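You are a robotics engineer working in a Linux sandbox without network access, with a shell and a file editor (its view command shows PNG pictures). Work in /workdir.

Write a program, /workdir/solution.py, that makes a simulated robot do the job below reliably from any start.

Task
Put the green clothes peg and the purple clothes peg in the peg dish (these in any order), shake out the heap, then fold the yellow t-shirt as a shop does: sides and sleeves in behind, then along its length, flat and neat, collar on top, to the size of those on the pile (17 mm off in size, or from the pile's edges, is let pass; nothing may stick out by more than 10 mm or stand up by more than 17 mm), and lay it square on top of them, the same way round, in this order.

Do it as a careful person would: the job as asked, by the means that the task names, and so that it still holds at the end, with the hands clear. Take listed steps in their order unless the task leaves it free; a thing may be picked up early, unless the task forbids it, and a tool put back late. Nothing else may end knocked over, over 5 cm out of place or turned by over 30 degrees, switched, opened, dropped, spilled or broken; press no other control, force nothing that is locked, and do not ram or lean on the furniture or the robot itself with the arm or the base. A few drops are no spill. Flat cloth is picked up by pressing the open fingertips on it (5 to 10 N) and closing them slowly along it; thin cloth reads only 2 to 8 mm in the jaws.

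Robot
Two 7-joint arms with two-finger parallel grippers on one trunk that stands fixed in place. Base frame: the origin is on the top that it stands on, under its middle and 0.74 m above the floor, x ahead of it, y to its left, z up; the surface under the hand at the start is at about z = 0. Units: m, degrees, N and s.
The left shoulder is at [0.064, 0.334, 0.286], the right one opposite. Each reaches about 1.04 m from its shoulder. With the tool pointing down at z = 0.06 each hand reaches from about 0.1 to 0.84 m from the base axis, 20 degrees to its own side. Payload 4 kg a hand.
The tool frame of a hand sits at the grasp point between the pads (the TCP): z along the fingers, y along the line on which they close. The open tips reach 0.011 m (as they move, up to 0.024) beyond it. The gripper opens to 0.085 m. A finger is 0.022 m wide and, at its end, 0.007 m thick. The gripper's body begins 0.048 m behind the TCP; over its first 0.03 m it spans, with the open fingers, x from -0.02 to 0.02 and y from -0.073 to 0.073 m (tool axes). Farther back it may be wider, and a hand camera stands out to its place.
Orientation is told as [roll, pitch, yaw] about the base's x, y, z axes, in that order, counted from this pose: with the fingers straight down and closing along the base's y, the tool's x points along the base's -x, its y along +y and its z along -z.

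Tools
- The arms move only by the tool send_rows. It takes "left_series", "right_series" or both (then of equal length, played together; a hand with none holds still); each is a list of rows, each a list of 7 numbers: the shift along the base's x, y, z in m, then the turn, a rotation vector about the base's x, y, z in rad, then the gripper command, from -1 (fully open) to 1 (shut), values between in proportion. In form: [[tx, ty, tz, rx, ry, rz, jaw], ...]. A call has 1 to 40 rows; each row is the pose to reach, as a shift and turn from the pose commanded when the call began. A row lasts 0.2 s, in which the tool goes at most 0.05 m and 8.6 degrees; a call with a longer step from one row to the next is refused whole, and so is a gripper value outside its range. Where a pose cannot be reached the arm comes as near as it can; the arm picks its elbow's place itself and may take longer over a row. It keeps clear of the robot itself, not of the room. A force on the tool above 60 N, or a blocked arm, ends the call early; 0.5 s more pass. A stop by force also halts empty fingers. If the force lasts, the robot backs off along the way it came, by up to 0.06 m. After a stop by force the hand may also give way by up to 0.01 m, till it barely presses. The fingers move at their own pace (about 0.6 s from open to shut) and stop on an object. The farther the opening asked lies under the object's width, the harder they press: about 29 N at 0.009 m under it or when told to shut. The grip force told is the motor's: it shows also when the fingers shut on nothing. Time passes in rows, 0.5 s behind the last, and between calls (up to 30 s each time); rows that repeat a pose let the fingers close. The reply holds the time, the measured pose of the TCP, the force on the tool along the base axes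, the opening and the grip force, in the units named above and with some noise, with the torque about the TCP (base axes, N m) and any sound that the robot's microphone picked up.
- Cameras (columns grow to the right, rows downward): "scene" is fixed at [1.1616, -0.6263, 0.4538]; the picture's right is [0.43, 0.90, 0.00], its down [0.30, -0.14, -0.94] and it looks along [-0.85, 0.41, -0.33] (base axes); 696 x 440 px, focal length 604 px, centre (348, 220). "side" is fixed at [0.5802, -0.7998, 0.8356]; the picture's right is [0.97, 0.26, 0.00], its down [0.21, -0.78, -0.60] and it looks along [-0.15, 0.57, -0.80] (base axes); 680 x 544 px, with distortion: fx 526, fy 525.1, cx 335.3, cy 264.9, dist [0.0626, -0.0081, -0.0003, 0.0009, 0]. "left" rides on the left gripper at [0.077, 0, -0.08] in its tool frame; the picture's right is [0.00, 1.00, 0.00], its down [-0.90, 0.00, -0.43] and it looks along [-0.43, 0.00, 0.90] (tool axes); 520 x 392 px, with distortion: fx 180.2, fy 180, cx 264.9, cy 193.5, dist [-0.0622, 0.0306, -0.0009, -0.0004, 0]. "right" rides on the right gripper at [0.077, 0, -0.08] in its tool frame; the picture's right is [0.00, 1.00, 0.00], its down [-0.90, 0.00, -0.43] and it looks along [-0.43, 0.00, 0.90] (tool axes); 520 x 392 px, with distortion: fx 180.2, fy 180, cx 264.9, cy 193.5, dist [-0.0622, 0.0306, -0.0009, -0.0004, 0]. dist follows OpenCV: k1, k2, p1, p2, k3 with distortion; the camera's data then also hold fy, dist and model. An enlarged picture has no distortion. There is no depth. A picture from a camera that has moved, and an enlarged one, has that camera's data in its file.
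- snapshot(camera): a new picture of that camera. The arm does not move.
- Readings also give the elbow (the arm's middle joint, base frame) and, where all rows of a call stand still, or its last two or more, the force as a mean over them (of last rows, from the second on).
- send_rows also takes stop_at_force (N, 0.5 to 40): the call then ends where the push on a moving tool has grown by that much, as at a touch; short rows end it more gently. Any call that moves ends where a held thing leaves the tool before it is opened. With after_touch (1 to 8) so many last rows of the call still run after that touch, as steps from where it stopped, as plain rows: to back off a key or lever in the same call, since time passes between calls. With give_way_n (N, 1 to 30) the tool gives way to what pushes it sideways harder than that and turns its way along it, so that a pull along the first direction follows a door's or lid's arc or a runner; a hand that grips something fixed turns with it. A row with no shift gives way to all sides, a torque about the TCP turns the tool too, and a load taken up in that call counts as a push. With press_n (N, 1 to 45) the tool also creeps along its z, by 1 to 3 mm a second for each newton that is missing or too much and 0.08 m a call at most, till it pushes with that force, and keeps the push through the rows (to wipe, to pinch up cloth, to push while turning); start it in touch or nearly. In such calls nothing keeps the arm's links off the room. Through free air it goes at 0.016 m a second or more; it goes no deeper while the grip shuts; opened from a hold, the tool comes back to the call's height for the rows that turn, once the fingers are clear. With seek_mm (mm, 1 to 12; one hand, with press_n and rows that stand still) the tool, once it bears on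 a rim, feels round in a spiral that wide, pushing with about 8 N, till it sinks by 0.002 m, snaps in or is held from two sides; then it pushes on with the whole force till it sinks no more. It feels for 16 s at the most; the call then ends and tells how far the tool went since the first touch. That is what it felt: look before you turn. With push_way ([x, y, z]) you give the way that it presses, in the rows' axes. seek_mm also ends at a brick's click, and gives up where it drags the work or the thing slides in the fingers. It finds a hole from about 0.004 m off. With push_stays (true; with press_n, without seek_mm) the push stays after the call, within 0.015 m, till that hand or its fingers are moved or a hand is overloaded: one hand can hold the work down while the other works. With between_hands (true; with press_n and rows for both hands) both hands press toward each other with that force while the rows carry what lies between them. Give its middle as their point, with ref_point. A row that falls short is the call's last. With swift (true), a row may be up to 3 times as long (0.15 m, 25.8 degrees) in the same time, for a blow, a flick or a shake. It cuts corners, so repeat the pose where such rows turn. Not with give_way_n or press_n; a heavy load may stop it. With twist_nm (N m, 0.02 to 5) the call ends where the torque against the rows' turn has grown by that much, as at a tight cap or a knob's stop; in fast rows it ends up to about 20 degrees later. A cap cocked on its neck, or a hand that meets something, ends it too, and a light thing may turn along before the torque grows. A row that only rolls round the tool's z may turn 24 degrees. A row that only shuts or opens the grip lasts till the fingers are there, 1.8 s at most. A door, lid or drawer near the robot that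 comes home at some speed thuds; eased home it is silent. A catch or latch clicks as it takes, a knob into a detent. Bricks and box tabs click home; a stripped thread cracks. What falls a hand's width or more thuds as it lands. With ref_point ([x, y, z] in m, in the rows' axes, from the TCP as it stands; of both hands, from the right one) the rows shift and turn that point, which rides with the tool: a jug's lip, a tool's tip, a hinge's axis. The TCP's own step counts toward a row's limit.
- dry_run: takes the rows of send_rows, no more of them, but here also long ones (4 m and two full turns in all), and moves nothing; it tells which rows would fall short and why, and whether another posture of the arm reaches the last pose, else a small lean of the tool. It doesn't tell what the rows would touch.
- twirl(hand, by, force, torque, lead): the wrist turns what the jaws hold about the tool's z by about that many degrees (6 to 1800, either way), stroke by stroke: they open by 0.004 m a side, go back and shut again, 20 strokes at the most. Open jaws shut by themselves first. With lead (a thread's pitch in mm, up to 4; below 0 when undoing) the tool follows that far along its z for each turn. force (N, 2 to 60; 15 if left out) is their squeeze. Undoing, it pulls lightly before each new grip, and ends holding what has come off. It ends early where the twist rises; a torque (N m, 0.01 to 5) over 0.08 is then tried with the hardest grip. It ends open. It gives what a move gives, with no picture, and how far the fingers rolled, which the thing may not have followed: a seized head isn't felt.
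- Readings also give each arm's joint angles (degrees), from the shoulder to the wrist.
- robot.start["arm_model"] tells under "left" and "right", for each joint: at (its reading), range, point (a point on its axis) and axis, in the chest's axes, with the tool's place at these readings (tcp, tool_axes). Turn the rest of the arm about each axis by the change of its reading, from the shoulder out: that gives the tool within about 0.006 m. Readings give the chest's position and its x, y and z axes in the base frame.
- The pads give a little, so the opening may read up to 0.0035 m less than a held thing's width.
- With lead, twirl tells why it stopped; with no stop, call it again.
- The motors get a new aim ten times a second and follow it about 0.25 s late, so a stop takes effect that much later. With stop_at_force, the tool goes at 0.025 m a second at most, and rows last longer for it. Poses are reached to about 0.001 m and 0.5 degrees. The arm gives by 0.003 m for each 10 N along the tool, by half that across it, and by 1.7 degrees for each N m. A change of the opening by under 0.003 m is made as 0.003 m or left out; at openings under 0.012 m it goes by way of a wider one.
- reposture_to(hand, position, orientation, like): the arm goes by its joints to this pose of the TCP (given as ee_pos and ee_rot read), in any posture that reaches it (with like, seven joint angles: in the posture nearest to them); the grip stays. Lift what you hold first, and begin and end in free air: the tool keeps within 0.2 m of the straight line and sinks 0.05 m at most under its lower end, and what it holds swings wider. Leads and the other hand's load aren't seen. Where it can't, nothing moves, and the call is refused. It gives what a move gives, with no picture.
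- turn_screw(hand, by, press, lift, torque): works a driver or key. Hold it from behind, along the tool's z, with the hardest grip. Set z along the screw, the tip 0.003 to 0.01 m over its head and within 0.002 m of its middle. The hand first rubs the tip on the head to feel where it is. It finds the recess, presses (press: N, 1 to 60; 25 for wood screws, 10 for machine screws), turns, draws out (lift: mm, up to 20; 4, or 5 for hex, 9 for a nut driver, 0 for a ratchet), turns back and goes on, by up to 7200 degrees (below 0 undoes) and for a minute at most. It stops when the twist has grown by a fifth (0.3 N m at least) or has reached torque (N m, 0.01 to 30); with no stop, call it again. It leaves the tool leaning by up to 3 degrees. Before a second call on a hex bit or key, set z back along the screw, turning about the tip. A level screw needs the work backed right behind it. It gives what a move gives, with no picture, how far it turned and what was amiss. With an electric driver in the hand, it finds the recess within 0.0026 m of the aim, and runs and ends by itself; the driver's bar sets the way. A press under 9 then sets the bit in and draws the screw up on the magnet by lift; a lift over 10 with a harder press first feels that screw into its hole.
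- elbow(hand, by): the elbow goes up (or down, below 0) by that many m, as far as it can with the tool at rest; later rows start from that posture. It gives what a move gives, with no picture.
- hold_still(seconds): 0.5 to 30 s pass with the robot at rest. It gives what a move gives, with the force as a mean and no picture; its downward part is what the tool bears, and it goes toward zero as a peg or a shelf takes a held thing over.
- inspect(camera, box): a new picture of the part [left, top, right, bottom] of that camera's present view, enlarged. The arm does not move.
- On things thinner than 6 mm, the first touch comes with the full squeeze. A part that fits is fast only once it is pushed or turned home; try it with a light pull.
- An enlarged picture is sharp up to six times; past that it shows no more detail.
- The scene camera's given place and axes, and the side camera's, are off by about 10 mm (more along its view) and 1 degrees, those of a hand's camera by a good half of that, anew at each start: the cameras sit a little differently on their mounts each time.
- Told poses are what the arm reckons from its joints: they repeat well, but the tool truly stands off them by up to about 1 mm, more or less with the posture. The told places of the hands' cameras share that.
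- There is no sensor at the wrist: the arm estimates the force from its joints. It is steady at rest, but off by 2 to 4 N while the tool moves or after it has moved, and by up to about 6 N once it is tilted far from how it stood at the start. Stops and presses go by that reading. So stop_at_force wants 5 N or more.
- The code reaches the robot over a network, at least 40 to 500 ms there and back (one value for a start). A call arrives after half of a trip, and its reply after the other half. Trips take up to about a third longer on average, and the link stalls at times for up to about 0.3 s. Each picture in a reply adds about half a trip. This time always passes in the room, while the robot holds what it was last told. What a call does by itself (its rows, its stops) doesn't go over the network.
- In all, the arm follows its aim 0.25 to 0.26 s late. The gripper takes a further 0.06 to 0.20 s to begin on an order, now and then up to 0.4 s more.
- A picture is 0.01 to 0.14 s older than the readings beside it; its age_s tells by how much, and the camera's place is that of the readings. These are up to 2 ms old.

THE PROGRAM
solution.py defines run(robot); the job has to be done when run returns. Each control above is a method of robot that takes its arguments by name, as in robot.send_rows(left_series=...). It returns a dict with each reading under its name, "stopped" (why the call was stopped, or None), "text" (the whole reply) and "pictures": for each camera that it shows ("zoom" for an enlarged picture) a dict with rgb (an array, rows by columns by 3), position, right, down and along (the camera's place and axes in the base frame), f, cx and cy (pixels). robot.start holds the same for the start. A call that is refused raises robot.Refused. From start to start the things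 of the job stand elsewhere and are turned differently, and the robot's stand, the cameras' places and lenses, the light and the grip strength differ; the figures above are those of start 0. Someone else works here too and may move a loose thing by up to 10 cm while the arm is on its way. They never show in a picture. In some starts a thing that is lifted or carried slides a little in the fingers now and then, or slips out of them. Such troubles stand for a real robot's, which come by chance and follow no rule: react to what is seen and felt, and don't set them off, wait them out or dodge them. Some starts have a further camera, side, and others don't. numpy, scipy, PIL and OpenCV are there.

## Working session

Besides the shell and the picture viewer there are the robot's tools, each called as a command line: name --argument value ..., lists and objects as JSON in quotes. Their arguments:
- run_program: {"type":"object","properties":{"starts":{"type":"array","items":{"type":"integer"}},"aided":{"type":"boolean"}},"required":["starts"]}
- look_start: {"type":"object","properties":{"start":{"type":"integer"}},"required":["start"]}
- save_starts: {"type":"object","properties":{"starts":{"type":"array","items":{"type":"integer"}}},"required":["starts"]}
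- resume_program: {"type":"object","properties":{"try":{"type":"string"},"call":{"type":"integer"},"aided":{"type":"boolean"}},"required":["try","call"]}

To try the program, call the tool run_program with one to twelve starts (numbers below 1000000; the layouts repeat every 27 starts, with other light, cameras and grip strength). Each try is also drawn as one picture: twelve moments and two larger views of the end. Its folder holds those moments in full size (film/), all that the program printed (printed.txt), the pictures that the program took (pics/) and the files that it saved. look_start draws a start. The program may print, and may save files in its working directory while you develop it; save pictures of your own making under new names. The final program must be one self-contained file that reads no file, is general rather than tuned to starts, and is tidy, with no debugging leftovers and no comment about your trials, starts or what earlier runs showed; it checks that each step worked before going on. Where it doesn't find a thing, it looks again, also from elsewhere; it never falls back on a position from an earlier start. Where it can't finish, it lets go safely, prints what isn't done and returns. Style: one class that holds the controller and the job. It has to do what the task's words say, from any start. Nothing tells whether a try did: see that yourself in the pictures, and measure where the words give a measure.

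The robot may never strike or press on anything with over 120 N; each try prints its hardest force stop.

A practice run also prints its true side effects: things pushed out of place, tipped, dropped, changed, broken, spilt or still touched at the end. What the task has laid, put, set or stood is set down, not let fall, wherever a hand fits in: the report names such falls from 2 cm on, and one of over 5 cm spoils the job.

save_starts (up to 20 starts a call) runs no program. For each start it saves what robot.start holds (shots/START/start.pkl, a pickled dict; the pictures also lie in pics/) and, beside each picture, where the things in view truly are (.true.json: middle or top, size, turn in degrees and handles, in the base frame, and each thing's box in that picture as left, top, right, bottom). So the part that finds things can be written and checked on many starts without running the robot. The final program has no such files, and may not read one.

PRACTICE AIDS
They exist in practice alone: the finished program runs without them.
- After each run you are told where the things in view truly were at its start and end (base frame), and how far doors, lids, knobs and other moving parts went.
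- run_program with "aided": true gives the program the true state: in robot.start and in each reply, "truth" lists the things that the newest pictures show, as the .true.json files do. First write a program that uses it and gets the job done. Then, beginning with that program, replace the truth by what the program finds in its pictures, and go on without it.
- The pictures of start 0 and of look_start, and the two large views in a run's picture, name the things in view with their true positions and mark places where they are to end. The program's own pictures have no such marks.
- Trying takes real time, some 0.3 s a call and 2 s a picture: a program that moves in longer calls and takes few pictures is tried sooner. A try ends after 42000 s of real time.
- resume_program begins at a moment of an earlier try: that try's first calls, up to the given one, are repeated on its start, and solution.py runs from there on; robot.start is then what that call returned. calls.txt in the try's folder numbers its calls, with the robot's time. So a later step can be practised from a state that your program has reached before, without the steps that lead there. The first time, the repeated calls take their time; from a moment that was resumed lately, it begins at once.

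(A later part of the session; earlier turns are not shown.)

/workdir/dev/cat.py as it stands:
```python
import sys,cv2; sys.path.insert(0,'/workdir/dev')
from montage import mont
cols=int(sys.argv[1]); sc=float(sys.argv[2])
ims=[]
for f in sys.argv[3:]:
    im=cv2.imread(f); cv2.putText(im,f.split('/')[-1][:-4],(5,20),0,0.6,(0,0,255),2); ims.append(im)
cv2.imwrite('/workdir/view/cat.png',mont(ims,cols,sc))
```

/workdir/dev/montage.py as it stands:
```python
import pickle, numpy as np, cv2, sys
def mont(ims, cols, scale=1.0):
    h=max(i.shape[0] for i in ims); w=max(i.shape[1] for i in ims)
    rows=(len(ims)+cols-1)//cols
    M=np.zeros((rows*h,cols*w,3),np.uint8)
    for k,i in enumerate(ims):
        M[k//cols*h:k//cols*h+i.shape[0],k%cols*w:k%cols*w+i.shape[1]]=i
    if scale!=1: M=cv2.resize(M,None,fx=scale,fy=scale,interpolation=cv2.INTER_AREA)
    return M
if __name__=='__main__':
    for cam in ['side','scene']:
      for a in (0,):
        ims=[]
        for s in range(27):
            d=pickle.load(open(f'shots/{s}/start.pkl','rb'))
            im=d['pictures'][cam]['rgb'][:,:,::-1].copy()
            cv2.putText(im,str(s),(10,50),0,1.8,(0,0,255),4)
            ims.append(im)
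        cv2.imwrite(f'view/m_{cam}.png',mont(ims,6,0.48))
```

run_program --starts '[10,37,64,91,118,145]' --aided true

```text
start 10: the program crashed; ended at 42 s after 8 calls; force stops 0; side effects: kite tee is still touched; picture: runs/005_start10/film.png
truly, at the start (base frame, m): green clothes peg middle [0.476, -0.322, 0.018], turned 125.0 degrees; peg dish top [0.642, -0.307, 0.016], turned -179.0 degrees; purple clothes peg middle [0.54, -0.31, 0.021], turned 1.0 degrees; yellow t-shirt middle [0.54, 0.216, 0.032], its own corners (two of the hem, then the upper outer ends) [[0.563, 0.139, 0.001], [0.539, 0.208, 0.001], [0.625, 0.286, 0.001], [0.478, 0.144, 0.001]], the middle of its top edge [0.544, 0.303, 0.005], 21% lying open; folded blue t-shirt middle [0.583, -0.127, 0.043], turned 2.0 degrees; folded red t-shirt middle [0.58, -0.118, 0.022], turned 1.0 degrees; laundry board middle [0.582, -0.179, 0.006], turned 1.0 degrees; peg dish middle [0.642, -0.307, 0.027], turned 1.0 degrees
truly, at the end (base frame, m): green clothes peg middle [0.476, -0.322, 0.018], turned 125.0 degrees; peg dish top [0.642, -0.307, 0.016], turned -179.0 degrees; purple clothes peg middle [0.54, -0.31, 0.021], turned 1.0 degrees; yellow t-shirt middle [0.544, 0.216, 0.029], its own corners (two of the hem, then the upper outer ends) [[0.559, 0.138, 0.001], [0.541, 0.209, 0.001], [0.625, 0.285, 0.009], [0.476, 0.144, 0.001]], the middle of its top edge [0.545, 0.304, 0.005], 19% lying open; folded red t-shirt middle [0.58, -0.118, 0.022], turned 1.0 degrees; folded blue t-shirt middle [0.583, -0.127, 0.043], turned 2.0 degrees; laundry board middle [0.582, -0.179, 0.006], turned 1.0 degrees
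[75s t=27.9]  l [0.5393, 0.1866, 0.2512] F[0.2, 2.2, -0.4] g0.0853/0.1 
[160s t=34.4] down l [0.614, 0.276, 0.0244] F[0.6, 1.6, 2.0] g0.0455/0.1 r [0.4894, 0.1547, 0.0273] F[0.1, -1.4, 6.5] g0.0455/0.4 
Traceback (most recent call last):
  File "solution.py", line 103, in run
    pinch(b,pts,dirs,gap,{'left':ang(u)+180 if not along else 270,'right':ang(u)+ (0 if not along else 90)})
    ~~~~~^^^^^^^^^^^^^^^^^^^^^^^^^^^^^^^^^^^^^^^^^^^^^^^^^^^^^^^^^^^^^^^^^^^^^^^^^^^^^^^^^^^^^^^^^^^^^^^^^^^
  File "solution.py", line 92, in pinch
    b.move([dict({h:dict(d=[0,0,-0.0005]) for h in pts},n=3),dict({h:dict(gap=0,d=[0,0,0.002]) for h in pts},n=6,ramp=True),dict({h:dict(d=[0,0,0.0005]) for h in pts},n=2)],'pinch',press_n=press)
    ~~~~~~^^^^^^^^^^^^^^^^^^^^^^^^^^^^^^^^^^^^^^^^^^^^^^^^^^^^^^^^^^^^^^^^^^^^^^^^^^^^^^^^^^^^^^^^^^^^^^^^^^^^^^^^^^^^^^^^^^^^^^^^^^^^^^^^^^^^^^^^^^^^^^^^^^^^^^^^^^^^^^^^^^^^^^^^^^^^^^^^^^^^^^^^^
  File "solution.py", line 54, in move
    s.last=r=s.robot.send_rows(**args,**kw)
             ~~~~~~~~~~~~~~~~~^^^^^^^^^^^^^
Refused: the controller broke the call off; the robot may have moved

start 37: the program crashed; ended at 39 s after 4 calls; force stops 0; side effects: kite tee is still touched; picture: runs/005_start37/film.png
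truly, at the start (base frame, m): green clothes peg middle [0.476, -0.322, 0.018], turned 125.0 degrees; peg dish top [0.642, -0.307, 0.016], turned -179.0 degrees; purple clothes peg middle [0.54, -0.31, 0.021], turned 1.0 degrees; yellow t-shirt middle [0.54, 0.216, 0.032], its own corners (two of the hem, then the upper outer ends) [[0.563, 0.139, 0.001], [0.539, 0.208, 0.001], [0.625, 0.286, 0.001], [0.478, 0.144, 0.001]], the middle of its top edge [0.544, 0.303, 0.005], 21% lying open; folded blue t-shirt middle [0.583, -0.127, 0.043], turned 2.0 degrees; peg dish middle [0.642, -0.307, 0.027], turned 1.0 degrees; laundry board middle [0.582, -0.179, 0.006], turned 1.0 degrees; folded red t-shirt middle [0.58, -0.118, 0.022], turned 1.0 degrees
truly, at the end (base frame, m): green clothes peg middle [0.476, -0.322, 0.018], turned 125.0 degrees; peg dish top [0.642, -0.307, 0.016], turned -179.0 degrees; purple clothes peg middle [0.54, -0.31, 0.021], turned 1.0 degrees; yellow t-shirt middle [0.54, 0.212, 0.024], its own corners (two of the hem, then the upper outer ends) [[0.564, 0.138, 0.002], [0.546, 0.211, 0.001], [0.616, 0.275, 0.001], [0.47, 0.142, 0.001]], the middle of its top edge [0.544, 0.303, 0.005], 21% lying open; folded red t-shirt middle [0.58, -0.118, 0.022], turned 1.0 degrees; folded blue t-shirt middle [0.583, -0.127, 0.043], turned 2.0 degrees; laundry board middle [0.582, -0.179, 0.006], turned 1.0 degrees; sweets board middle [0.17, 0.212, -0.151], turned 0.0 degrees
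[121s t=29.2] down l [0.6151, 0.2753, 0.0265] F[-1.5, 1.1, 3.2] g0.0355/1.0 r [0.4903, 0.1559, 0.03] F[0.8, -0.9, 6.4] g0.0352/0.5 
Traceback (most recent call last):
  File "solution.py", line 103, in run
    pinch(b,pts,dirs,gap,{'left':ang(u)+180 if not along else 270,'right':ang(u)+ (0 if not along else 90)})
    ~~~~~^^^^^^^^^^^^^^^^^^^^^^^^^^^^^^^^^^^^^^^^^^^^^^^^^^^^^^^^^^^^^^^^^^^^^^^^^^^^^^^^^^^^^^^^^^^^^^^^^^^
  File "solution.py", line 92, in pinch
    b.move([dict({h:dict(d=[0,0,-0.0005]) for h in pts},n=3),dict({h:dict(gap=0,d=[0,0,0.002]) for h in pts},n=6,ramp=True),dict({h:dict(d=[0,0,0.0005]) for h in pts},n=2)],'pinch',press_n=press)
    ~~~~~~^^^^^^^^^^^^^^^^^^^^^^^^^^^^^^^^^^^^^^^^^^^^^^^^^^^^^^^^^^^^^^^^^^^^^^^^^^^^^^^^^^^^^^^^^^^^^^^^^^^^^^^^^^^^^^^^^^^^^^^^^^^^^^^^^^^^^^^^^^^^^^^^^^^^^^^^^^^^^^^^^^^^^^^^^^^^^^^^^^^^^^^^^
  File "solution.py", line 54, in move
    s.last=r=s.robot.send_rows(**args,**kw)
             ~~~~~~~~~~~~~~~~~^^^^^^^^^^^^^
Refused: the controller broke the call off; the robot may have moved

start 64: the program crashed; ended at 39 s after 4 calls; force stops 0; side effects: kite tee is still touched; picture: runs/005_start64/film.png
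truly, at the start (base frame, m): green clothes peg middle [0.476, -0.322, 0.018], turned 125.0 degrees; peg dish top [0.642, -0.307, 0.016], turned -179.0 degrees; purple clothes peg middle [0.54, -0.31, 0.021], turned 1.0 degrees; yellow t-shirt middle [0.54, 0.216, 0.032], its own corners (two of the hem, then the upper outer ends) [[0.563, 0.139, 0.001], [0.539, 0.208, 0.001], [0.625, 0.286, 0.001], [0.478, 0.144, 0.001]], the middle of its top edge [0.544, 0.303, 0.005], 21% lying open; folded blue t-shirt middle [0.583, -0.127, 0.043], turned 2.0 degrees; folded red t-shirt middle [0.58, -0.118, 0.022], turned 1.0 degrees; laundry board middle [0.582, -0.179, 0.006], turned 1.0 degrees; peg dish middle [0.642, -0.307, 0.027], turned 1.0 degrees
truly, at the end (base frame, m): green clothes peg middle [0.476, -0.322, 0.018], turned 125.0 degrees; peg dish top [0.642, -0.307, 0.016], turned -179.0 degrees; purple clothes peg middle [0.54, -0.31, 0.021], turned 1.0 degrees; yellow t-shirt middle [0.544, 0.215, 0.03], its own corners (two of the hem, then the upper outer ends) [[0.559, 0.138, 0.001], [0.54, 0.209, 0.001], [0.628, 0.288, 0.01], [0.475, 0.145, 0.001]], the middle of its top edge [0.546, 0.304, 0.005], 19% lying open; folded red t-shirt middle [0.58, -0.118, 0.022], turned 1.0 degrees; folded blue t-shirt middle [0.583, -0.127, 0.043], turned 2.0 degrees; laundry board middle [0.582, -0.179, 0.006], turned 1.0 degrees
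[117s t=30.6] down l [0.6145, 0.2749, 0.0241] F[1.1, -1.0, 3.3] g0.0454/0.1 r [0.4892, 0.1549, 0.027] F[0.3, -2.2, 7.1] g0.0454/0.5 
Traceback (most recent call last):
  File "solution.py", line 103, in run
    pinch(b,pts,dirs,gap,{'left':ang(u)+180 if not along else 270,'right':ang(u)+ (0 if not along else 90)})
    ~~~~~^^^^^^^^^^^^^^^^^^^^^^^^^^^^^^^^^^^^^^^^^^^^^^^^^^^^^^^^^^^^^^^^^^^^^^^^^^^^^^^^^^^^^^^^^^^^^^^^^^^
  File "solution.py", line 92, in pinch
    b.move([dict({h:dict(d=[0,0,-0.0005]) for h in pts},n=3),dict({h:dict(gap=0,d=[0,0,0.002]) for h in pts},n=6,ramp=True),dict({h:dict(d=[0,0,0.0005]) for h in pts},n=2)],'pinch',press_n=press)
    ~~~~~~^^^^^^^^^^^^^^^^^^^^^^^^^^^^^^^^^^^^^^^^^^^^^^^^^^^^^^^^^^^^^^^^^^^^^^^^^^^^^^^^^^^^^^^^^^^^^^^^^^^^^^^^^^^^^^^^^^^^^^^^^^^^^^^^^^^^^^^^^^^^^^^^^^^^^^^^^^^^^^^^^^^^^^^^^^^^^^^^^^^^^^^^^
  File "solution.py", line 54, in move
    s.last=r=s.robot.send_rows(**args,**kw)
             ~~~~~~~~~~~~~~~~~^^^^^^^^^^^^^
Refused: the controller broke the call off; the robot may have moved

start 91: the program ran to its end; ended at 55 s after 20 calls; force stops 0; side effects: none; picture: runs/005_start91/film.png
truly, at the start (base frame, m): green clothes peg middle [0.476, -0.322, 0.018], turned 125.0 degrees; peg dish top [0.642, -0.307, 0.016], turned -179.0 degrees; purple clothes peg middle [0.54, -0.31, 0.021], turned 1.0 degrees; yellow t-shirt middle [0.54, 0.216, 0.032], its own corners (two of the hem, then the upper outer ends) [[0.563, 0.139, 0.001], [0.539, 0.208, 0.001], [0.625, 0.286, 0.001], [0.478, 0.144, 0.001]], the middle of its top edge [0.544, 0.303, 0.005], 21% lying open; folded blue t-shirt middle [0.583, -0.127, 0.043], turned 2.0 degrees; folded red t-shirt middle [0.58, -0.118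, 0.022], turned 1.0 degrees; peg dish middle [0.642, -0.307, 0.027], turned 1.0 degrees; laundry board middle [0.582, -0.179, 0.006], turned 1.0 degrees
truly, at the end (base frame, m): green clothes peg middle [0.476, -0.322, 0.018], turned 124.0 degrees; peg dish top [0.642, -0.307, 0.016], turned -179.0 degrees; purple clothes peg middle [0.54, -0.31, 0.021], turned 1.0 degrees; yellow t-shirt middle [0.441, 0.009, 0.021], its own corners (two of the hem, then the upper outer ends) [[0.452, -0.05, 0.002], [0.451, 0.191, 0.006], [0.433, 0.194, 0.009], [0.403, -0.139, 0.001]], the middle of its top edge [0.365, -0.011, 0.006], 32% lying open
.026, 0.213], [0.46, 0.257, 0.234], [0.448, 0.316, 0.49], [0.451, -0.083, 0.409]], 'neck': [0.441, 0.104, 0.401], 'lies_open': 0.17, 'top_z': 0.507}
  off by left 0.099 
  off by right 0.094 
[884s t=43.4] stretch l [0.4463, 0.3214, 0.5174] F[-0.4, -8.5, -1.1] g0.0032/34.6 r [0.4462, -0.0743, 0.5014] F[1.3, 8.2, 0.2] g0.0032/34.5 stopped in row 1 (left hand): the force on the tool changed by as much as was asked; the commanded pose now lies on the row's line, as far along as the tool got
span 0.3960233578969807
   T {'own_corners': [[0.473, -0.024, 0.215], [0.466, 0.257, 0.238], [0.448, 0.321, 0.491], [0.449, -0.091, 0.408]], 'neck': [0.445, 0.107, 0.401], 'lies_open': 0.17, 'top_z': 0.507}
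[1030s t=49.1] shake l [0.447, 0.3115, 0.5165] F[0.2, -3.4, -0.6] g0.0032/34.6 r [0.4467, -0.0647, 0.4997] F[0.7, 3.9, 0.6] g0.0032/34.7 
   T {'own_corners': [[0.516, -0.023, 0.214], [0.48, 0.268, 0.231], [0.449, 0.311, 0.49], [0.45, -0.085, 0.406]], 'neck': [0.437, 0.107, 0.387], 'lies_open': 0.23, 'top_z': 0.507}
  off by left 0.506 time: 50.4
left_ee_pos: [0.4807, 0.3211, 0.504]
left_ee_rot: [-0.2, -0.4, -29.8]
left_wrist_force: [-0.2, -4.3, -0.7]
left_moment: [-0.07, -0.01, 0.12]
left_finger_gap: 0.0032
left_grasp_force: 34.9
l
  off by right 0.505 time: 50.4
left_ee_pos: [0.4807, 0.3211, 0.504]
left_ee_rot: [-0.2, -0.4, -29.8]
left_wrist_force: [-0.2, -4.3, -0.7]
left_moment: [-0.07, -0.01, 0.12]
left_finger_gap: 0.0032
left_grasp_force: 34.9
l
[1065s t=50.4] lay l [0.4807, 0.3211, 0.504] F[-0.2, -4.3, -0.7] g0.0032/34.9 r [0.4665, -0.0588, 0.4919] F[0.1, 4.0, 0.5] g0.0032/35.0 
  off by left 0.204 time: 52.3
left_ee_pos: [0.4816, 0.323, 0.5195]
left_ee_rot: [-0.1, -0.4, -29.8]
left_wrist_force: [-1.3, -0.5, -1.5]
left_moment: [0.07, -0.33, 0.03]
left_finger_gap: 0.0405
left_grasp_force: 0.1
lef
  off by right 0.33 time: 52.3
left_ee_pos: [0.4816, 0.323, 0.5195]
left_ee_rot: [-0.1, -0.4, -29.8]
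left_wrist_force: [-1.3, -0.5, -1.5]
left_moment: [0.07, -0.33, 0.03]
left_finger_gap: 0.0405
left_grasp_force: 0.1
lef
[1098s t=52.3] clear l [0.4816, 0.323, 0.5195] F[-1.3, -0.5, -1.5] g0.0405/0.1 r [0.4669, -0.0597, 0.4929] F[-0.1, -0.7, 0.2] g0.0405/0.0 
   T {'own_corners': [[0.452, -0.05, 0.002], [0.451, 0.191, 0.006], [0.433, 0.194, 0.009], [0.403, -0.139, 0.001]], 'neck': [0.365, -0.011, 0.006], 'lies_open': 0.32, 'top_z': 0.064}
[1113s t=54.8] still l [0.4815, 0.323, 0.5195] F[-1.4, -0.5, -1.6] g0.0405/0.0 r [0.467, -0.0597, 0.4928] F[-0.1, -0.6, 0.2] g0.0405/0.1

start 118: the program crashed; ended at 39 s after 4 calls; force stops 0; side effects: kite tee is still touched; picture: runs/005_start118/film.png
truly, at the start (base frame, m): green clothes peg middle [0.476, -0.322, 0.018], turned 125.0 degrees; peg dish top [0.642, -0.307, 0.016], turned -179.0 degrees; purple clothes peg middle [0.54, -0.31, 0.021], turned 1.0 degrees; yellow t-shirt middle [0.54, 0.216, 0.032], its own corners (two of the hem, then the upper outer ends) [[0.563, 0.139, 0.001], [0.539, 0.208, 0.001], [0.625, 0.286, 0.001], [0.478, 0.144, 0.001]], the middle of its top edge [0.544, 0.303, 0.005], 21% lying open; peg dish middle [0.642, -0.307, 0.027], turned 1.0 degrees; folded blue t-shirt middle [0.583, -0.127, 0.043], turned 2.0 degrees; laundry board middle [0.582, -0.179, 0.006], turned 1.0 degrees; folded red t-shirt middle [0.58, -0.118, 0.022], turned 1.0 degrees
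truly, at the end (base frame, m): green clothes peg middle [0.476, -0.322, 0.018], turned 125.0 degrees; peg dish top [0.642, -0.307, 0.016], turned -179.0 degrees; purple clothes peg middle [0.54, -0.31, 0.021], turned 1.0 degrees; yellow t-shirt middle [0.544, 0.215, 0.029], its own corners (two of the hem, then the upper outer ends) [[0.559, 0.138, 0.001], [0.54, 0.209, 0.001], [0.624, 0.284, 0.009], [0.475, 0.143, 0.001]], the middle of its top edge [0.546, 0.304, 0.005], 18% lying open; folded red t-shirt middle [0.58, -0.118, 0.022], turned 1.0 degrees; folded blue t-shirt middle [0.583, -0.127, 0.043], turned 2.0 degrees; laundry board middle [0.582, -0.179, 0.006], turned 1.0 degrees; sweets board middle [0.17, 0.212, -0.151], turned 0.0 degrees
[119s t=30.6] down l [0.6149, 0.275, 0.0246] F[0.0, 0.3, 1.8] g0.0456/0.3 r [0.4899, 0.155, 0.0273] F[-0.2, -0.1, 7.0] g0.0451/0.8 
Traceback (most recent call last):
  File "solution.py", line 103, in run
    pinch(b,pts,dirs,gap,{'left':ang(u)+180 if not along else 270,'right':ang(u)+ (0 if not along else 90)})
    ~~~~~^^^^^^^^^^^^^^^^^^^^^^^^^^^^^^^^^^^^^^^^^^^^^^^^^^^^^^^^^^^^^^^^^^^^^^^^^^^^^^^^^^^^^^^^^^^^^^^^^^^
  File "solution.py", line 92, in pinch
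    b.move([dict({h:dict(d=[0,0,-0.0005]) for h in pts},n=3),dict({h:dict(gap=0,d=[0,0,0.002]) for h in pts},n=6,ramp=True),dict({h:dict(d=[0,0,0.0005]) for h in pts},n=2)],'pinch',press_n=press)
    ~~~~~~^^^^^^^^^^^^^^^^^^^^^^^^^^^^^^^^^^^^^^^^^^^^^^^^^^^^^^^^^^^^^^^^^^^^^^^^^^^^^^^^^^^^^^^^^^^^^^^^^^^^^^^^^^^^^^^^^^^^^^^^^^^^^^^^^^^^^^^^^^^^^^^^^^^^^^^^^^^^^^^^^^^^^^^^^^^^^^^^^^^^^^^^^
  File "solution.py", line 54, in move
    s.last=r=s.robot.send_rows(**args,**kw)
             ~~~~~~~~~~~~~~~~~^^^^^^^^^^^^^
Refused: the controller broke the call off; the robot may have moved

start 145: the program ran to its end; ended at 64 s after 20 calls; force stops 0; side effects: none; picture: runs/005_start145/film.png
truly, at the start (base frame, m): green clothes peg middle [0.476, -0.322, 0.018], turned 125.0 degrees; peg dish top [0.642, -0.307, 0.016], turned -179.0 degrees; purple clothes peg middle [0.54, -0.31, 0.021], turned 1.0 degrees; yellow t-shirt middle [0.54, 0.216, 0.032], its own corners (two of the hem, then the upper outer ends) [[0.563, 0.139, 0.001], [0.539, 0.208, 0.001], [0.625, 0.286, 0.001], [0.478, 0.144, 0.001]], the middle of its top edge [0.544, 0.303, 0.005], 21% lying open; peg dish middle [0.642, -0.307, 0.027], turned 1.0 degrees; folded blue t-shirt middle [0.583, -0.127, 0.043], turned 2.0 degrees; laundry board middle [0.582, -0.179, 0.006], turned 1.0 degrees; folded red t-shirt middle [0.58, -0.118, 0.022], turned 1.0 degrees
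truly, at the end (base frame, m): green clothes peg middle [0.476, -0.322, 0.018], turned 124.0 degrees; peg dish top [0.642, -0.307, 0.016], turned -179.0 degrees; purple clothes peg middle [0.54, -0.31, 0.021], turned 1.0 degrees; yellow t-shirt middle [0.456, -0.028, 0.025], its own corners (two of the hem, then the upper outer ends) [[0.491, -0.076, 0.054], [0.486, 0.157, 0.002], [0.42, 0.14, 0.003], [0.462, -0.177, 0.017]], the middle of its top edge [0.364, -0.044, 0.002], 35% lying open
0.027, 0.21], [0.471, 0.261, 0.23], [0.449, 0.318, 0.491], [0.456, -0.081, 0.409]], 'neck': [0.442, 0.108, 0.398], 'lies_open': 0.17, 'top_z': 0.508}
  off by left 0.095 
  off by right 0.092 
[954s t=46.0] stretch l [0.4468, 0.3246, 0.518] F[-0.5, -7.6, -0.7] g0.0036/27.8 r [0.4466, -0.0771, 0.5015] F[-2.4, 8.9, -1.1] g0.0036/27.5 stopped in row 1 (left hand): the force on the tool changed by as much as was asked; the commanded pose now lies on the row's line, as far along as the tool got
span 0.40203877922409426
   T {'own_corners': [[0.471, -0.024, 0.215], [0.47, 0.258, 0.238], [0.448, 0.324, 0.492], [0.453, -0.092, 0.409]], 'neck': [0.445, 0.109, 0.404], 'lies_open': 0.17, 'top_z': 0.508}
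[1131s t=55.0] shake l [0.4476, 0.3152, 0.5173] F[2.3, -1.9, 1.1] g0.0032/27.5 r [0.4471, -0.0674, 0.5006] F[-3.5, 4.8, -1.2] g0.0036/27.5 
   T {'own_corners': [[0.472, -0.028, 0.21], [0.465, 0.264, 0.229], [0.449, 0.315, 0.491], [0.453, -0.084, 0.407]], 'neck': [0.44, 0.109, 0.391], 'lies_open': 0.16, 'top_z': 0.506}
  off by left 0.506 time: 57.2
left_ee_pos: [0.4803, 0.3245, 0.5051]
left_ee_rot: [-0.3, -0.3, -30.3]
left_wrist_force: [0.3, -1.7, 0.1]
left_moment: [-0.64, 0.04, 0.02]
left_finger_gap: 0.0032
left_grasp_force: 28.3
lef
  off by right 0.505 time: 57.2
left_ee_pos: [0.4803, 0.3245, 0.5051]
left_ee_rot: [-0.3, -0.3, -30.3]
left_wrist_force: [0.3, -1.7, 0.1]
left_moment: [-0.64, 0.04, 0.02]
left_finger_gap: 0.0032
left_grasp_force: 28.3
lef
[1180s t=57.2] lay l [0.4803, 0.3245, 0.5051] F[0.3, -1.7, 0.1] g0.0032/28.3 r [0.4702, -0.0607, 0.491] F[-2.5, 4.8, 0.2] g0.0036/28.0 
  off by left 0.207 time: 60.0
left_ee_pos: [0.482, 0.3267, 0.5188]
left_ee_rot: [0.2, -0.2, -30.3]
left_wrist_force: [0.7, 2.9, 0.5]
left_moment: [-0.43, 0.07, -0.15]
left_finger_gap: 0.0404
left_grasp_force: 0.1
left_j
  off by right 0.329 time: 60.0
left_ee_pos: [0.482, 0.3267, 0.5188]
left_ee_rot: [0.2, -0.2, -30.3]
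left_wrist_force: [0.7, 2.9, 0.5]
left_moment: [-0.43, 0.07, -0.15]
left_finger_gap: 0.0404
left_grasp_force: 0.1
left_j
[1232s t=60.0] clear l [0.482, 0.3267, 0.5188] F[0.7, 2.9, 0.5] g0.0404/0.1 r [0.4713, -0.0619, 0.4912] F[-4.3, 1.3, -1.1] g0.0404/0.1 
   T {'own_corners': [[0.491, -0.076, 0.054], [0.486, 0.157, 0.002], [0.42, 0.14, 0.003], [0.462, -0.177, 0.017]], 'neck': [0.364, -0.044, 0.002], 'lies_open': 0.35, 'top_z': 0.086}
[1247s t=64.2] still l [0.4819, 0.3266, 0.5189] F[0.8, 2.8, 0.6] g0.0404/0.1 r [0.4713, -0.0619, 0.4913] F[-4.3, 1.2, -1.0] g0.0404/0.0
```

```bash
cd /workdir; for s in 10 37 91 145; do echo == $s; cat runs/005_start$s/calls.txt | tr '\n' ';'; echo; grep -E '^\[|T \{' runs/005_start$s/printed.txt | cut -c1-230 | head -7; done; ls runs/005_start10/pics runs/005_start91/pics | grep png | tr '\n' ' '; ls -la --time-style=full-iso runs/005_start{10,37,64,91,118,145}/film.png
```

```text
== 10
1 12.6 s reposture_to;2 25.5 s reposture_to;3 27.9 s send_rows;4 28.0 s inspect;5 28.2 s inspect;6 28.4 s inspect;7 34.4 s send_rows;
[75s t=27.9]  l [0.5393, 0.1866, 0.2512] F[0.2, 2.2, -0.4] g0.0853/0.1 
[160s t=34.4] down l [0.614, 0.276, 0.0244] F[0.6, 1.6, 2.0] g0.0455/0.1 r [0.4894, 0.1547, 0.0273] F[0.1, -1.4, 6.5] g0.0455/0.4 
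== 37
1 12.6 s reposture_to;2 25.2 s reposture_to;3 29.2 s send_rows;
[121s t=29.2] down l [0.6151, 0.2753, 0.0265] F[-1.5, 1.1, 3.2] g0.0355/1.0 r [0.4903, 0.1559, 0.03] F[0.8, -0.9, 6.4] g0.0352/0.5 
== 91
1 12.5 s reposture_to;2 25.5 s reposture_to;3 29.6 s send_rows;4 37.6 s send_rows;5 37.8 s snapshot;6 38.0 s snapshot;7 41.8 s send_rows;8 41.9 s snapshot;9 43.4 s send_rows;10 43.6 s snapshot;11 49.1 s send_rows;12 49.2 s snapshot;13 49.4 s snapshot;14 50.4 s send_rows;15 52.3 s send_rows;16 52.5 s snapshot;17 52.7 s inspect;18 52.9 s inspect;19 53.1 s inspect;20 54.8 s hold_still;
[131s t=29.6] down l [0.6141, 0.2756, 0.0262] F[1.8, -1.4, 4.3] g0.0347/0.4 r [0.4893, 0.156, 0.0297] F[1.3, 0.3, 6.5] g0.0357/0.9 
[636s t=37.6] pinch l [0.615, 0.2751, 0.0271] F[1.0, -1.8, 6.6] g0.0053/3.6 r [0.49, 0.156, 0.0304] F[1.8, 1.5, 5.8] g0.0053/4.6 
[827s t=41.8] lift l [0.4467, 0.3163, 0.5171] F[0.7, -8.5, -1.3] g0.0032/34.7 r [0.447, -0.0681, 0.5009] F[1.0, 8.2, 0.4] g0.0037/34.4 
   T {'own_corners': [[0.471, -0.026, 0.213], [0.46, 0.257, 0.234], [0.448, 0.316, 0.49], [0.451, -0.083, 0.409]], 'neck': [0.441, 0.104, 0.401], 'lies_open': 0.17, 'top_z': 0.507}
[884s t=43.4] stretch l [0.4463, 0.3214, 0.5174] F[-0.4, -8.5, -1.1] g0.0032/34.6 r [0.4462, -0.0743, 0.5014] F[1.3, 8.2, 0.2] g0.0032/34.5 stopped in row 1 (left hand): the force on the tool changed by as much as was asked; the c
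   T {'own_corners': [[0.473, -0.024, 0.215], [0.466, 0.257, 0.238], [0.448, 0.321, 0.491], [0.449, -0.091, 0.408]], 'neck': [0.445, 0.107, 0.401], 'lies_open': 0.17, 'top_z': 0.507}
[1030s t=49.1] shake l [0.447, 0.3115, 0.5165] F[0.2, -3.4, -0.6] g0.0032/34.6 r [0.4467, -0.0647, 0.4997] F[0.7, 3.9, 0.6] g0.0032/34.7 
== 145
1 12.6 s reposture_to;2 25.1 s reposture_to;3 29.4 s send_rows;4 38.4 s send_rows;5 38.8 s snapshot;6 39.3 s snapshot;7 43.6 s send_rows;8 44.0 s snapshot;9 46.0 s send_rows;10 46.3 s snapshot;11 55.0 s send_rows;12 55.3 s snapshot;13 56.0 s snapshot;14 57.2 s send_rows;15 60.0 s send_rows;16 60.4 s snapshot;17 61.0 s inspect;18 61.6 s inspect;19 62.1 s inspect;20 64.2 s hold_still;
[111s t=29.4] down l [0.6148, 0.2763, 0.0269] F[-2.2, 2.9, 3.7] g0.0356/0.1 r [0.4902, 0.1562, 0.0311] F[-1.3, 0.1, 9.4] g0.0352/1.3 
[664s t=38.4] pinch l [0.6151, 0.2757, 0.0276] F[0.0, 2.7, 5.7] g0.0044/4.8 r [0.4898, 0.1559, 0.0323] F[-1.8, 2.1, 6.8] g0.0052/3.1 
[891s t=43.6] lift l [0.4471, 0.3177, 0.5177] F[0.4, -2.4, 0.0] g0.0048/5.6 r [0.4479, -0.069, 0.5005] F[-2.8, 6.7, -1.6] g0.0036/27.8 
   T {'own_corners': [[0.474, -0.027, 0.21], [0.471, 0.261, 0.23], [0.449, 0.318, 0.491], [0.456, -0.081, 0.409]], 'neck': [0.442, 0.108, 0.398], 'lies_open': 0.17, 'top_z': 0.508}
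[954s t=46.0] stretch l [0.4468, 0.3246, 0.518] F[-0.5, -7.6, -0.7] g0.0036/27.8 r [0.4466, -0.0771, 0.5015] F[-2.4, 8.9, -1.1] g0.0036/27.5 stopped in row 1 (left hand): the force on the tool changed by as much as was asked; the 
   T {'own_corners': [[0.471, -0.024, 0.215], [0.47, 0.258, 0.238], [0.448, 0.324, 0.492], [0.453, -0.092, 0.409]], 'neck': [0.445, 0.109, 0.404], 'lies_open': 0.17, 'top_z': 0.508}
[1131s t=55.0] shake l [0.4476, 0.3152, 0.5173] F[2.3, -1.9, 1.1] g0.0032/27.5 r [0.4471, -0.0674, 0.5006] F[-3.5, 4.8, -1.2] g0.0036/27.5 
000_left.png 000_right.png 000_scene.png 000_side.png 006_zoom.png 007_zoom.png 008_zoom.png 000_left.png 000_right.png 000_scene.png 000_side.png 008_left.png 009_right.png 011_side.png 014_side.png 017_side.png 018_scene.png 021_side.png 022_zoom.png 023_zoom.png 024_zoom.png -rw-r--r-- 1 agent agent 1305579 1970-01-01 00:00:00.000000000 +0000 runs/005_start10/film.png
-rw-r--r-- 1 agent agent 1348630 1970-01-01 00:00:00.000000000 +0000 runs/005_start118/film.png
-rw-r--r-- 1 agent agent 1710181 1970-01-01 00:00:00.000000000 +0000 runs/005_start145/film.png
-rw-r--r-- 1 agent agent 1500720 1970-01-01 00:00:00.000000000 +0000 runs/005_start37/film.png
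-rw-r--r-- 1 agent agent 1286369 1970-01-01 00:00:00.000000000 +0000 runs/005_start64/film.png
-rw-r--r-- 1 agent agent 1702536 1970-01-01 00:00:00.000000000 +0000 runs/005_start91/film.png
```

View /workdir/runs/005_start91/film.png

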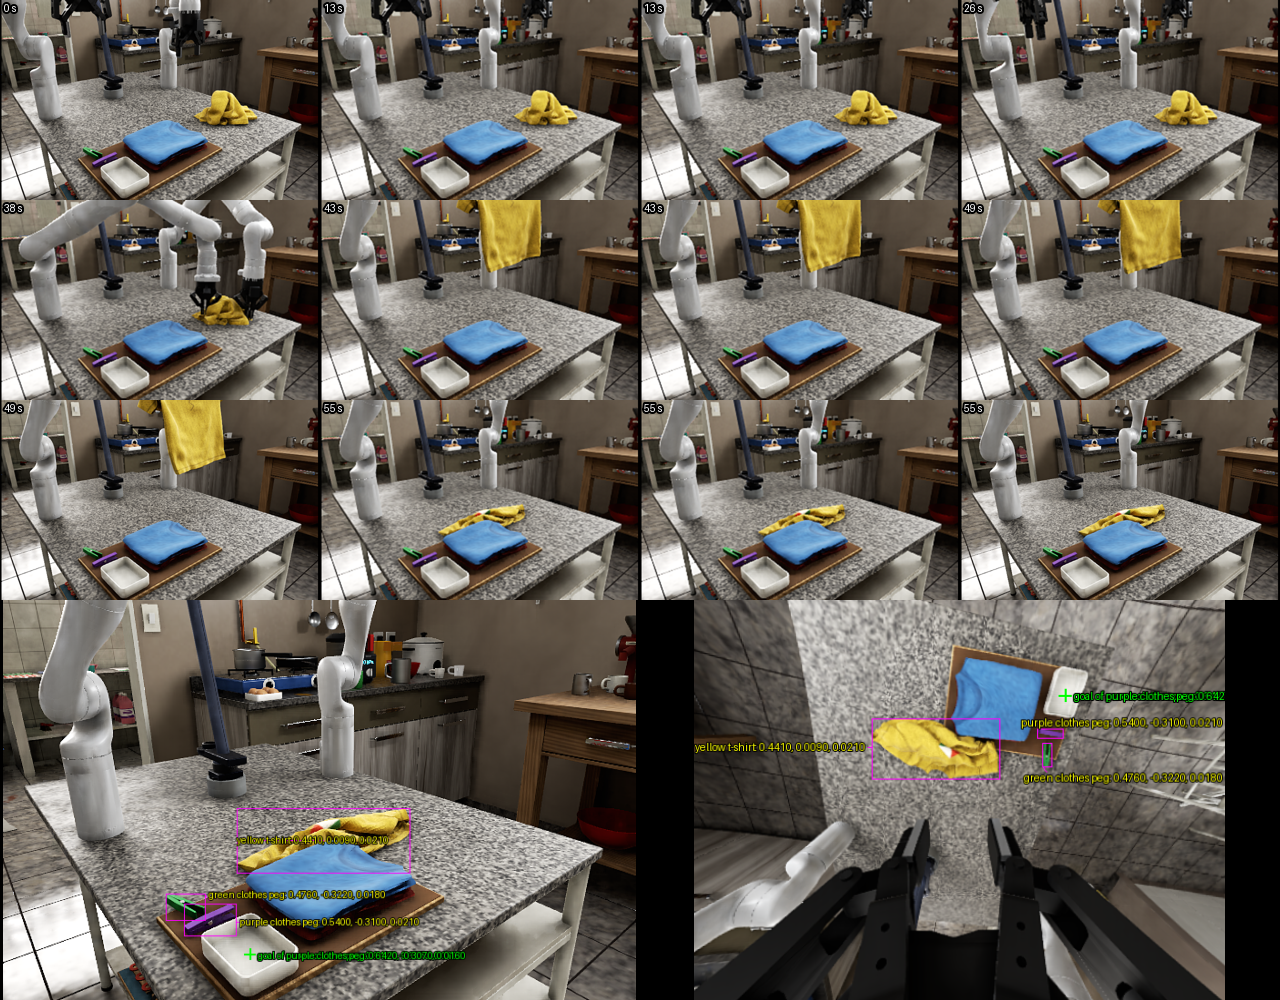

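```bash
cd /workdir; R=runs/005_start91/pics; Q=runs/005_start145/pics; Z=runs/005_start10/pics; python3 dev/cat.py 3 0.9 $R/008_left.png $R/009_right.png $R/017_side.png $Q/017_side.png $Q/018_scene.png $R/022_zoom.png $Z/006_zoom.png $Z/007_zoom.png $Z/008_zoom.png; grep -A22 "off by left 0.506" runs/005_start91/printed.txt | head -8
```

```text
  off by left 0.506 time: 50.4
left_ee_pos: [0.4807, 0.3211, 0.504]
left_ee_rot: [-0.2, -0.4, -29.8]
left_wrist_force: [-0.2, -4.3, -0.7]
left_moment: [-0.07, -0.01, 0.12]
left_finger_gap: 0.0032
left_grasp_force: 34.9
l
```

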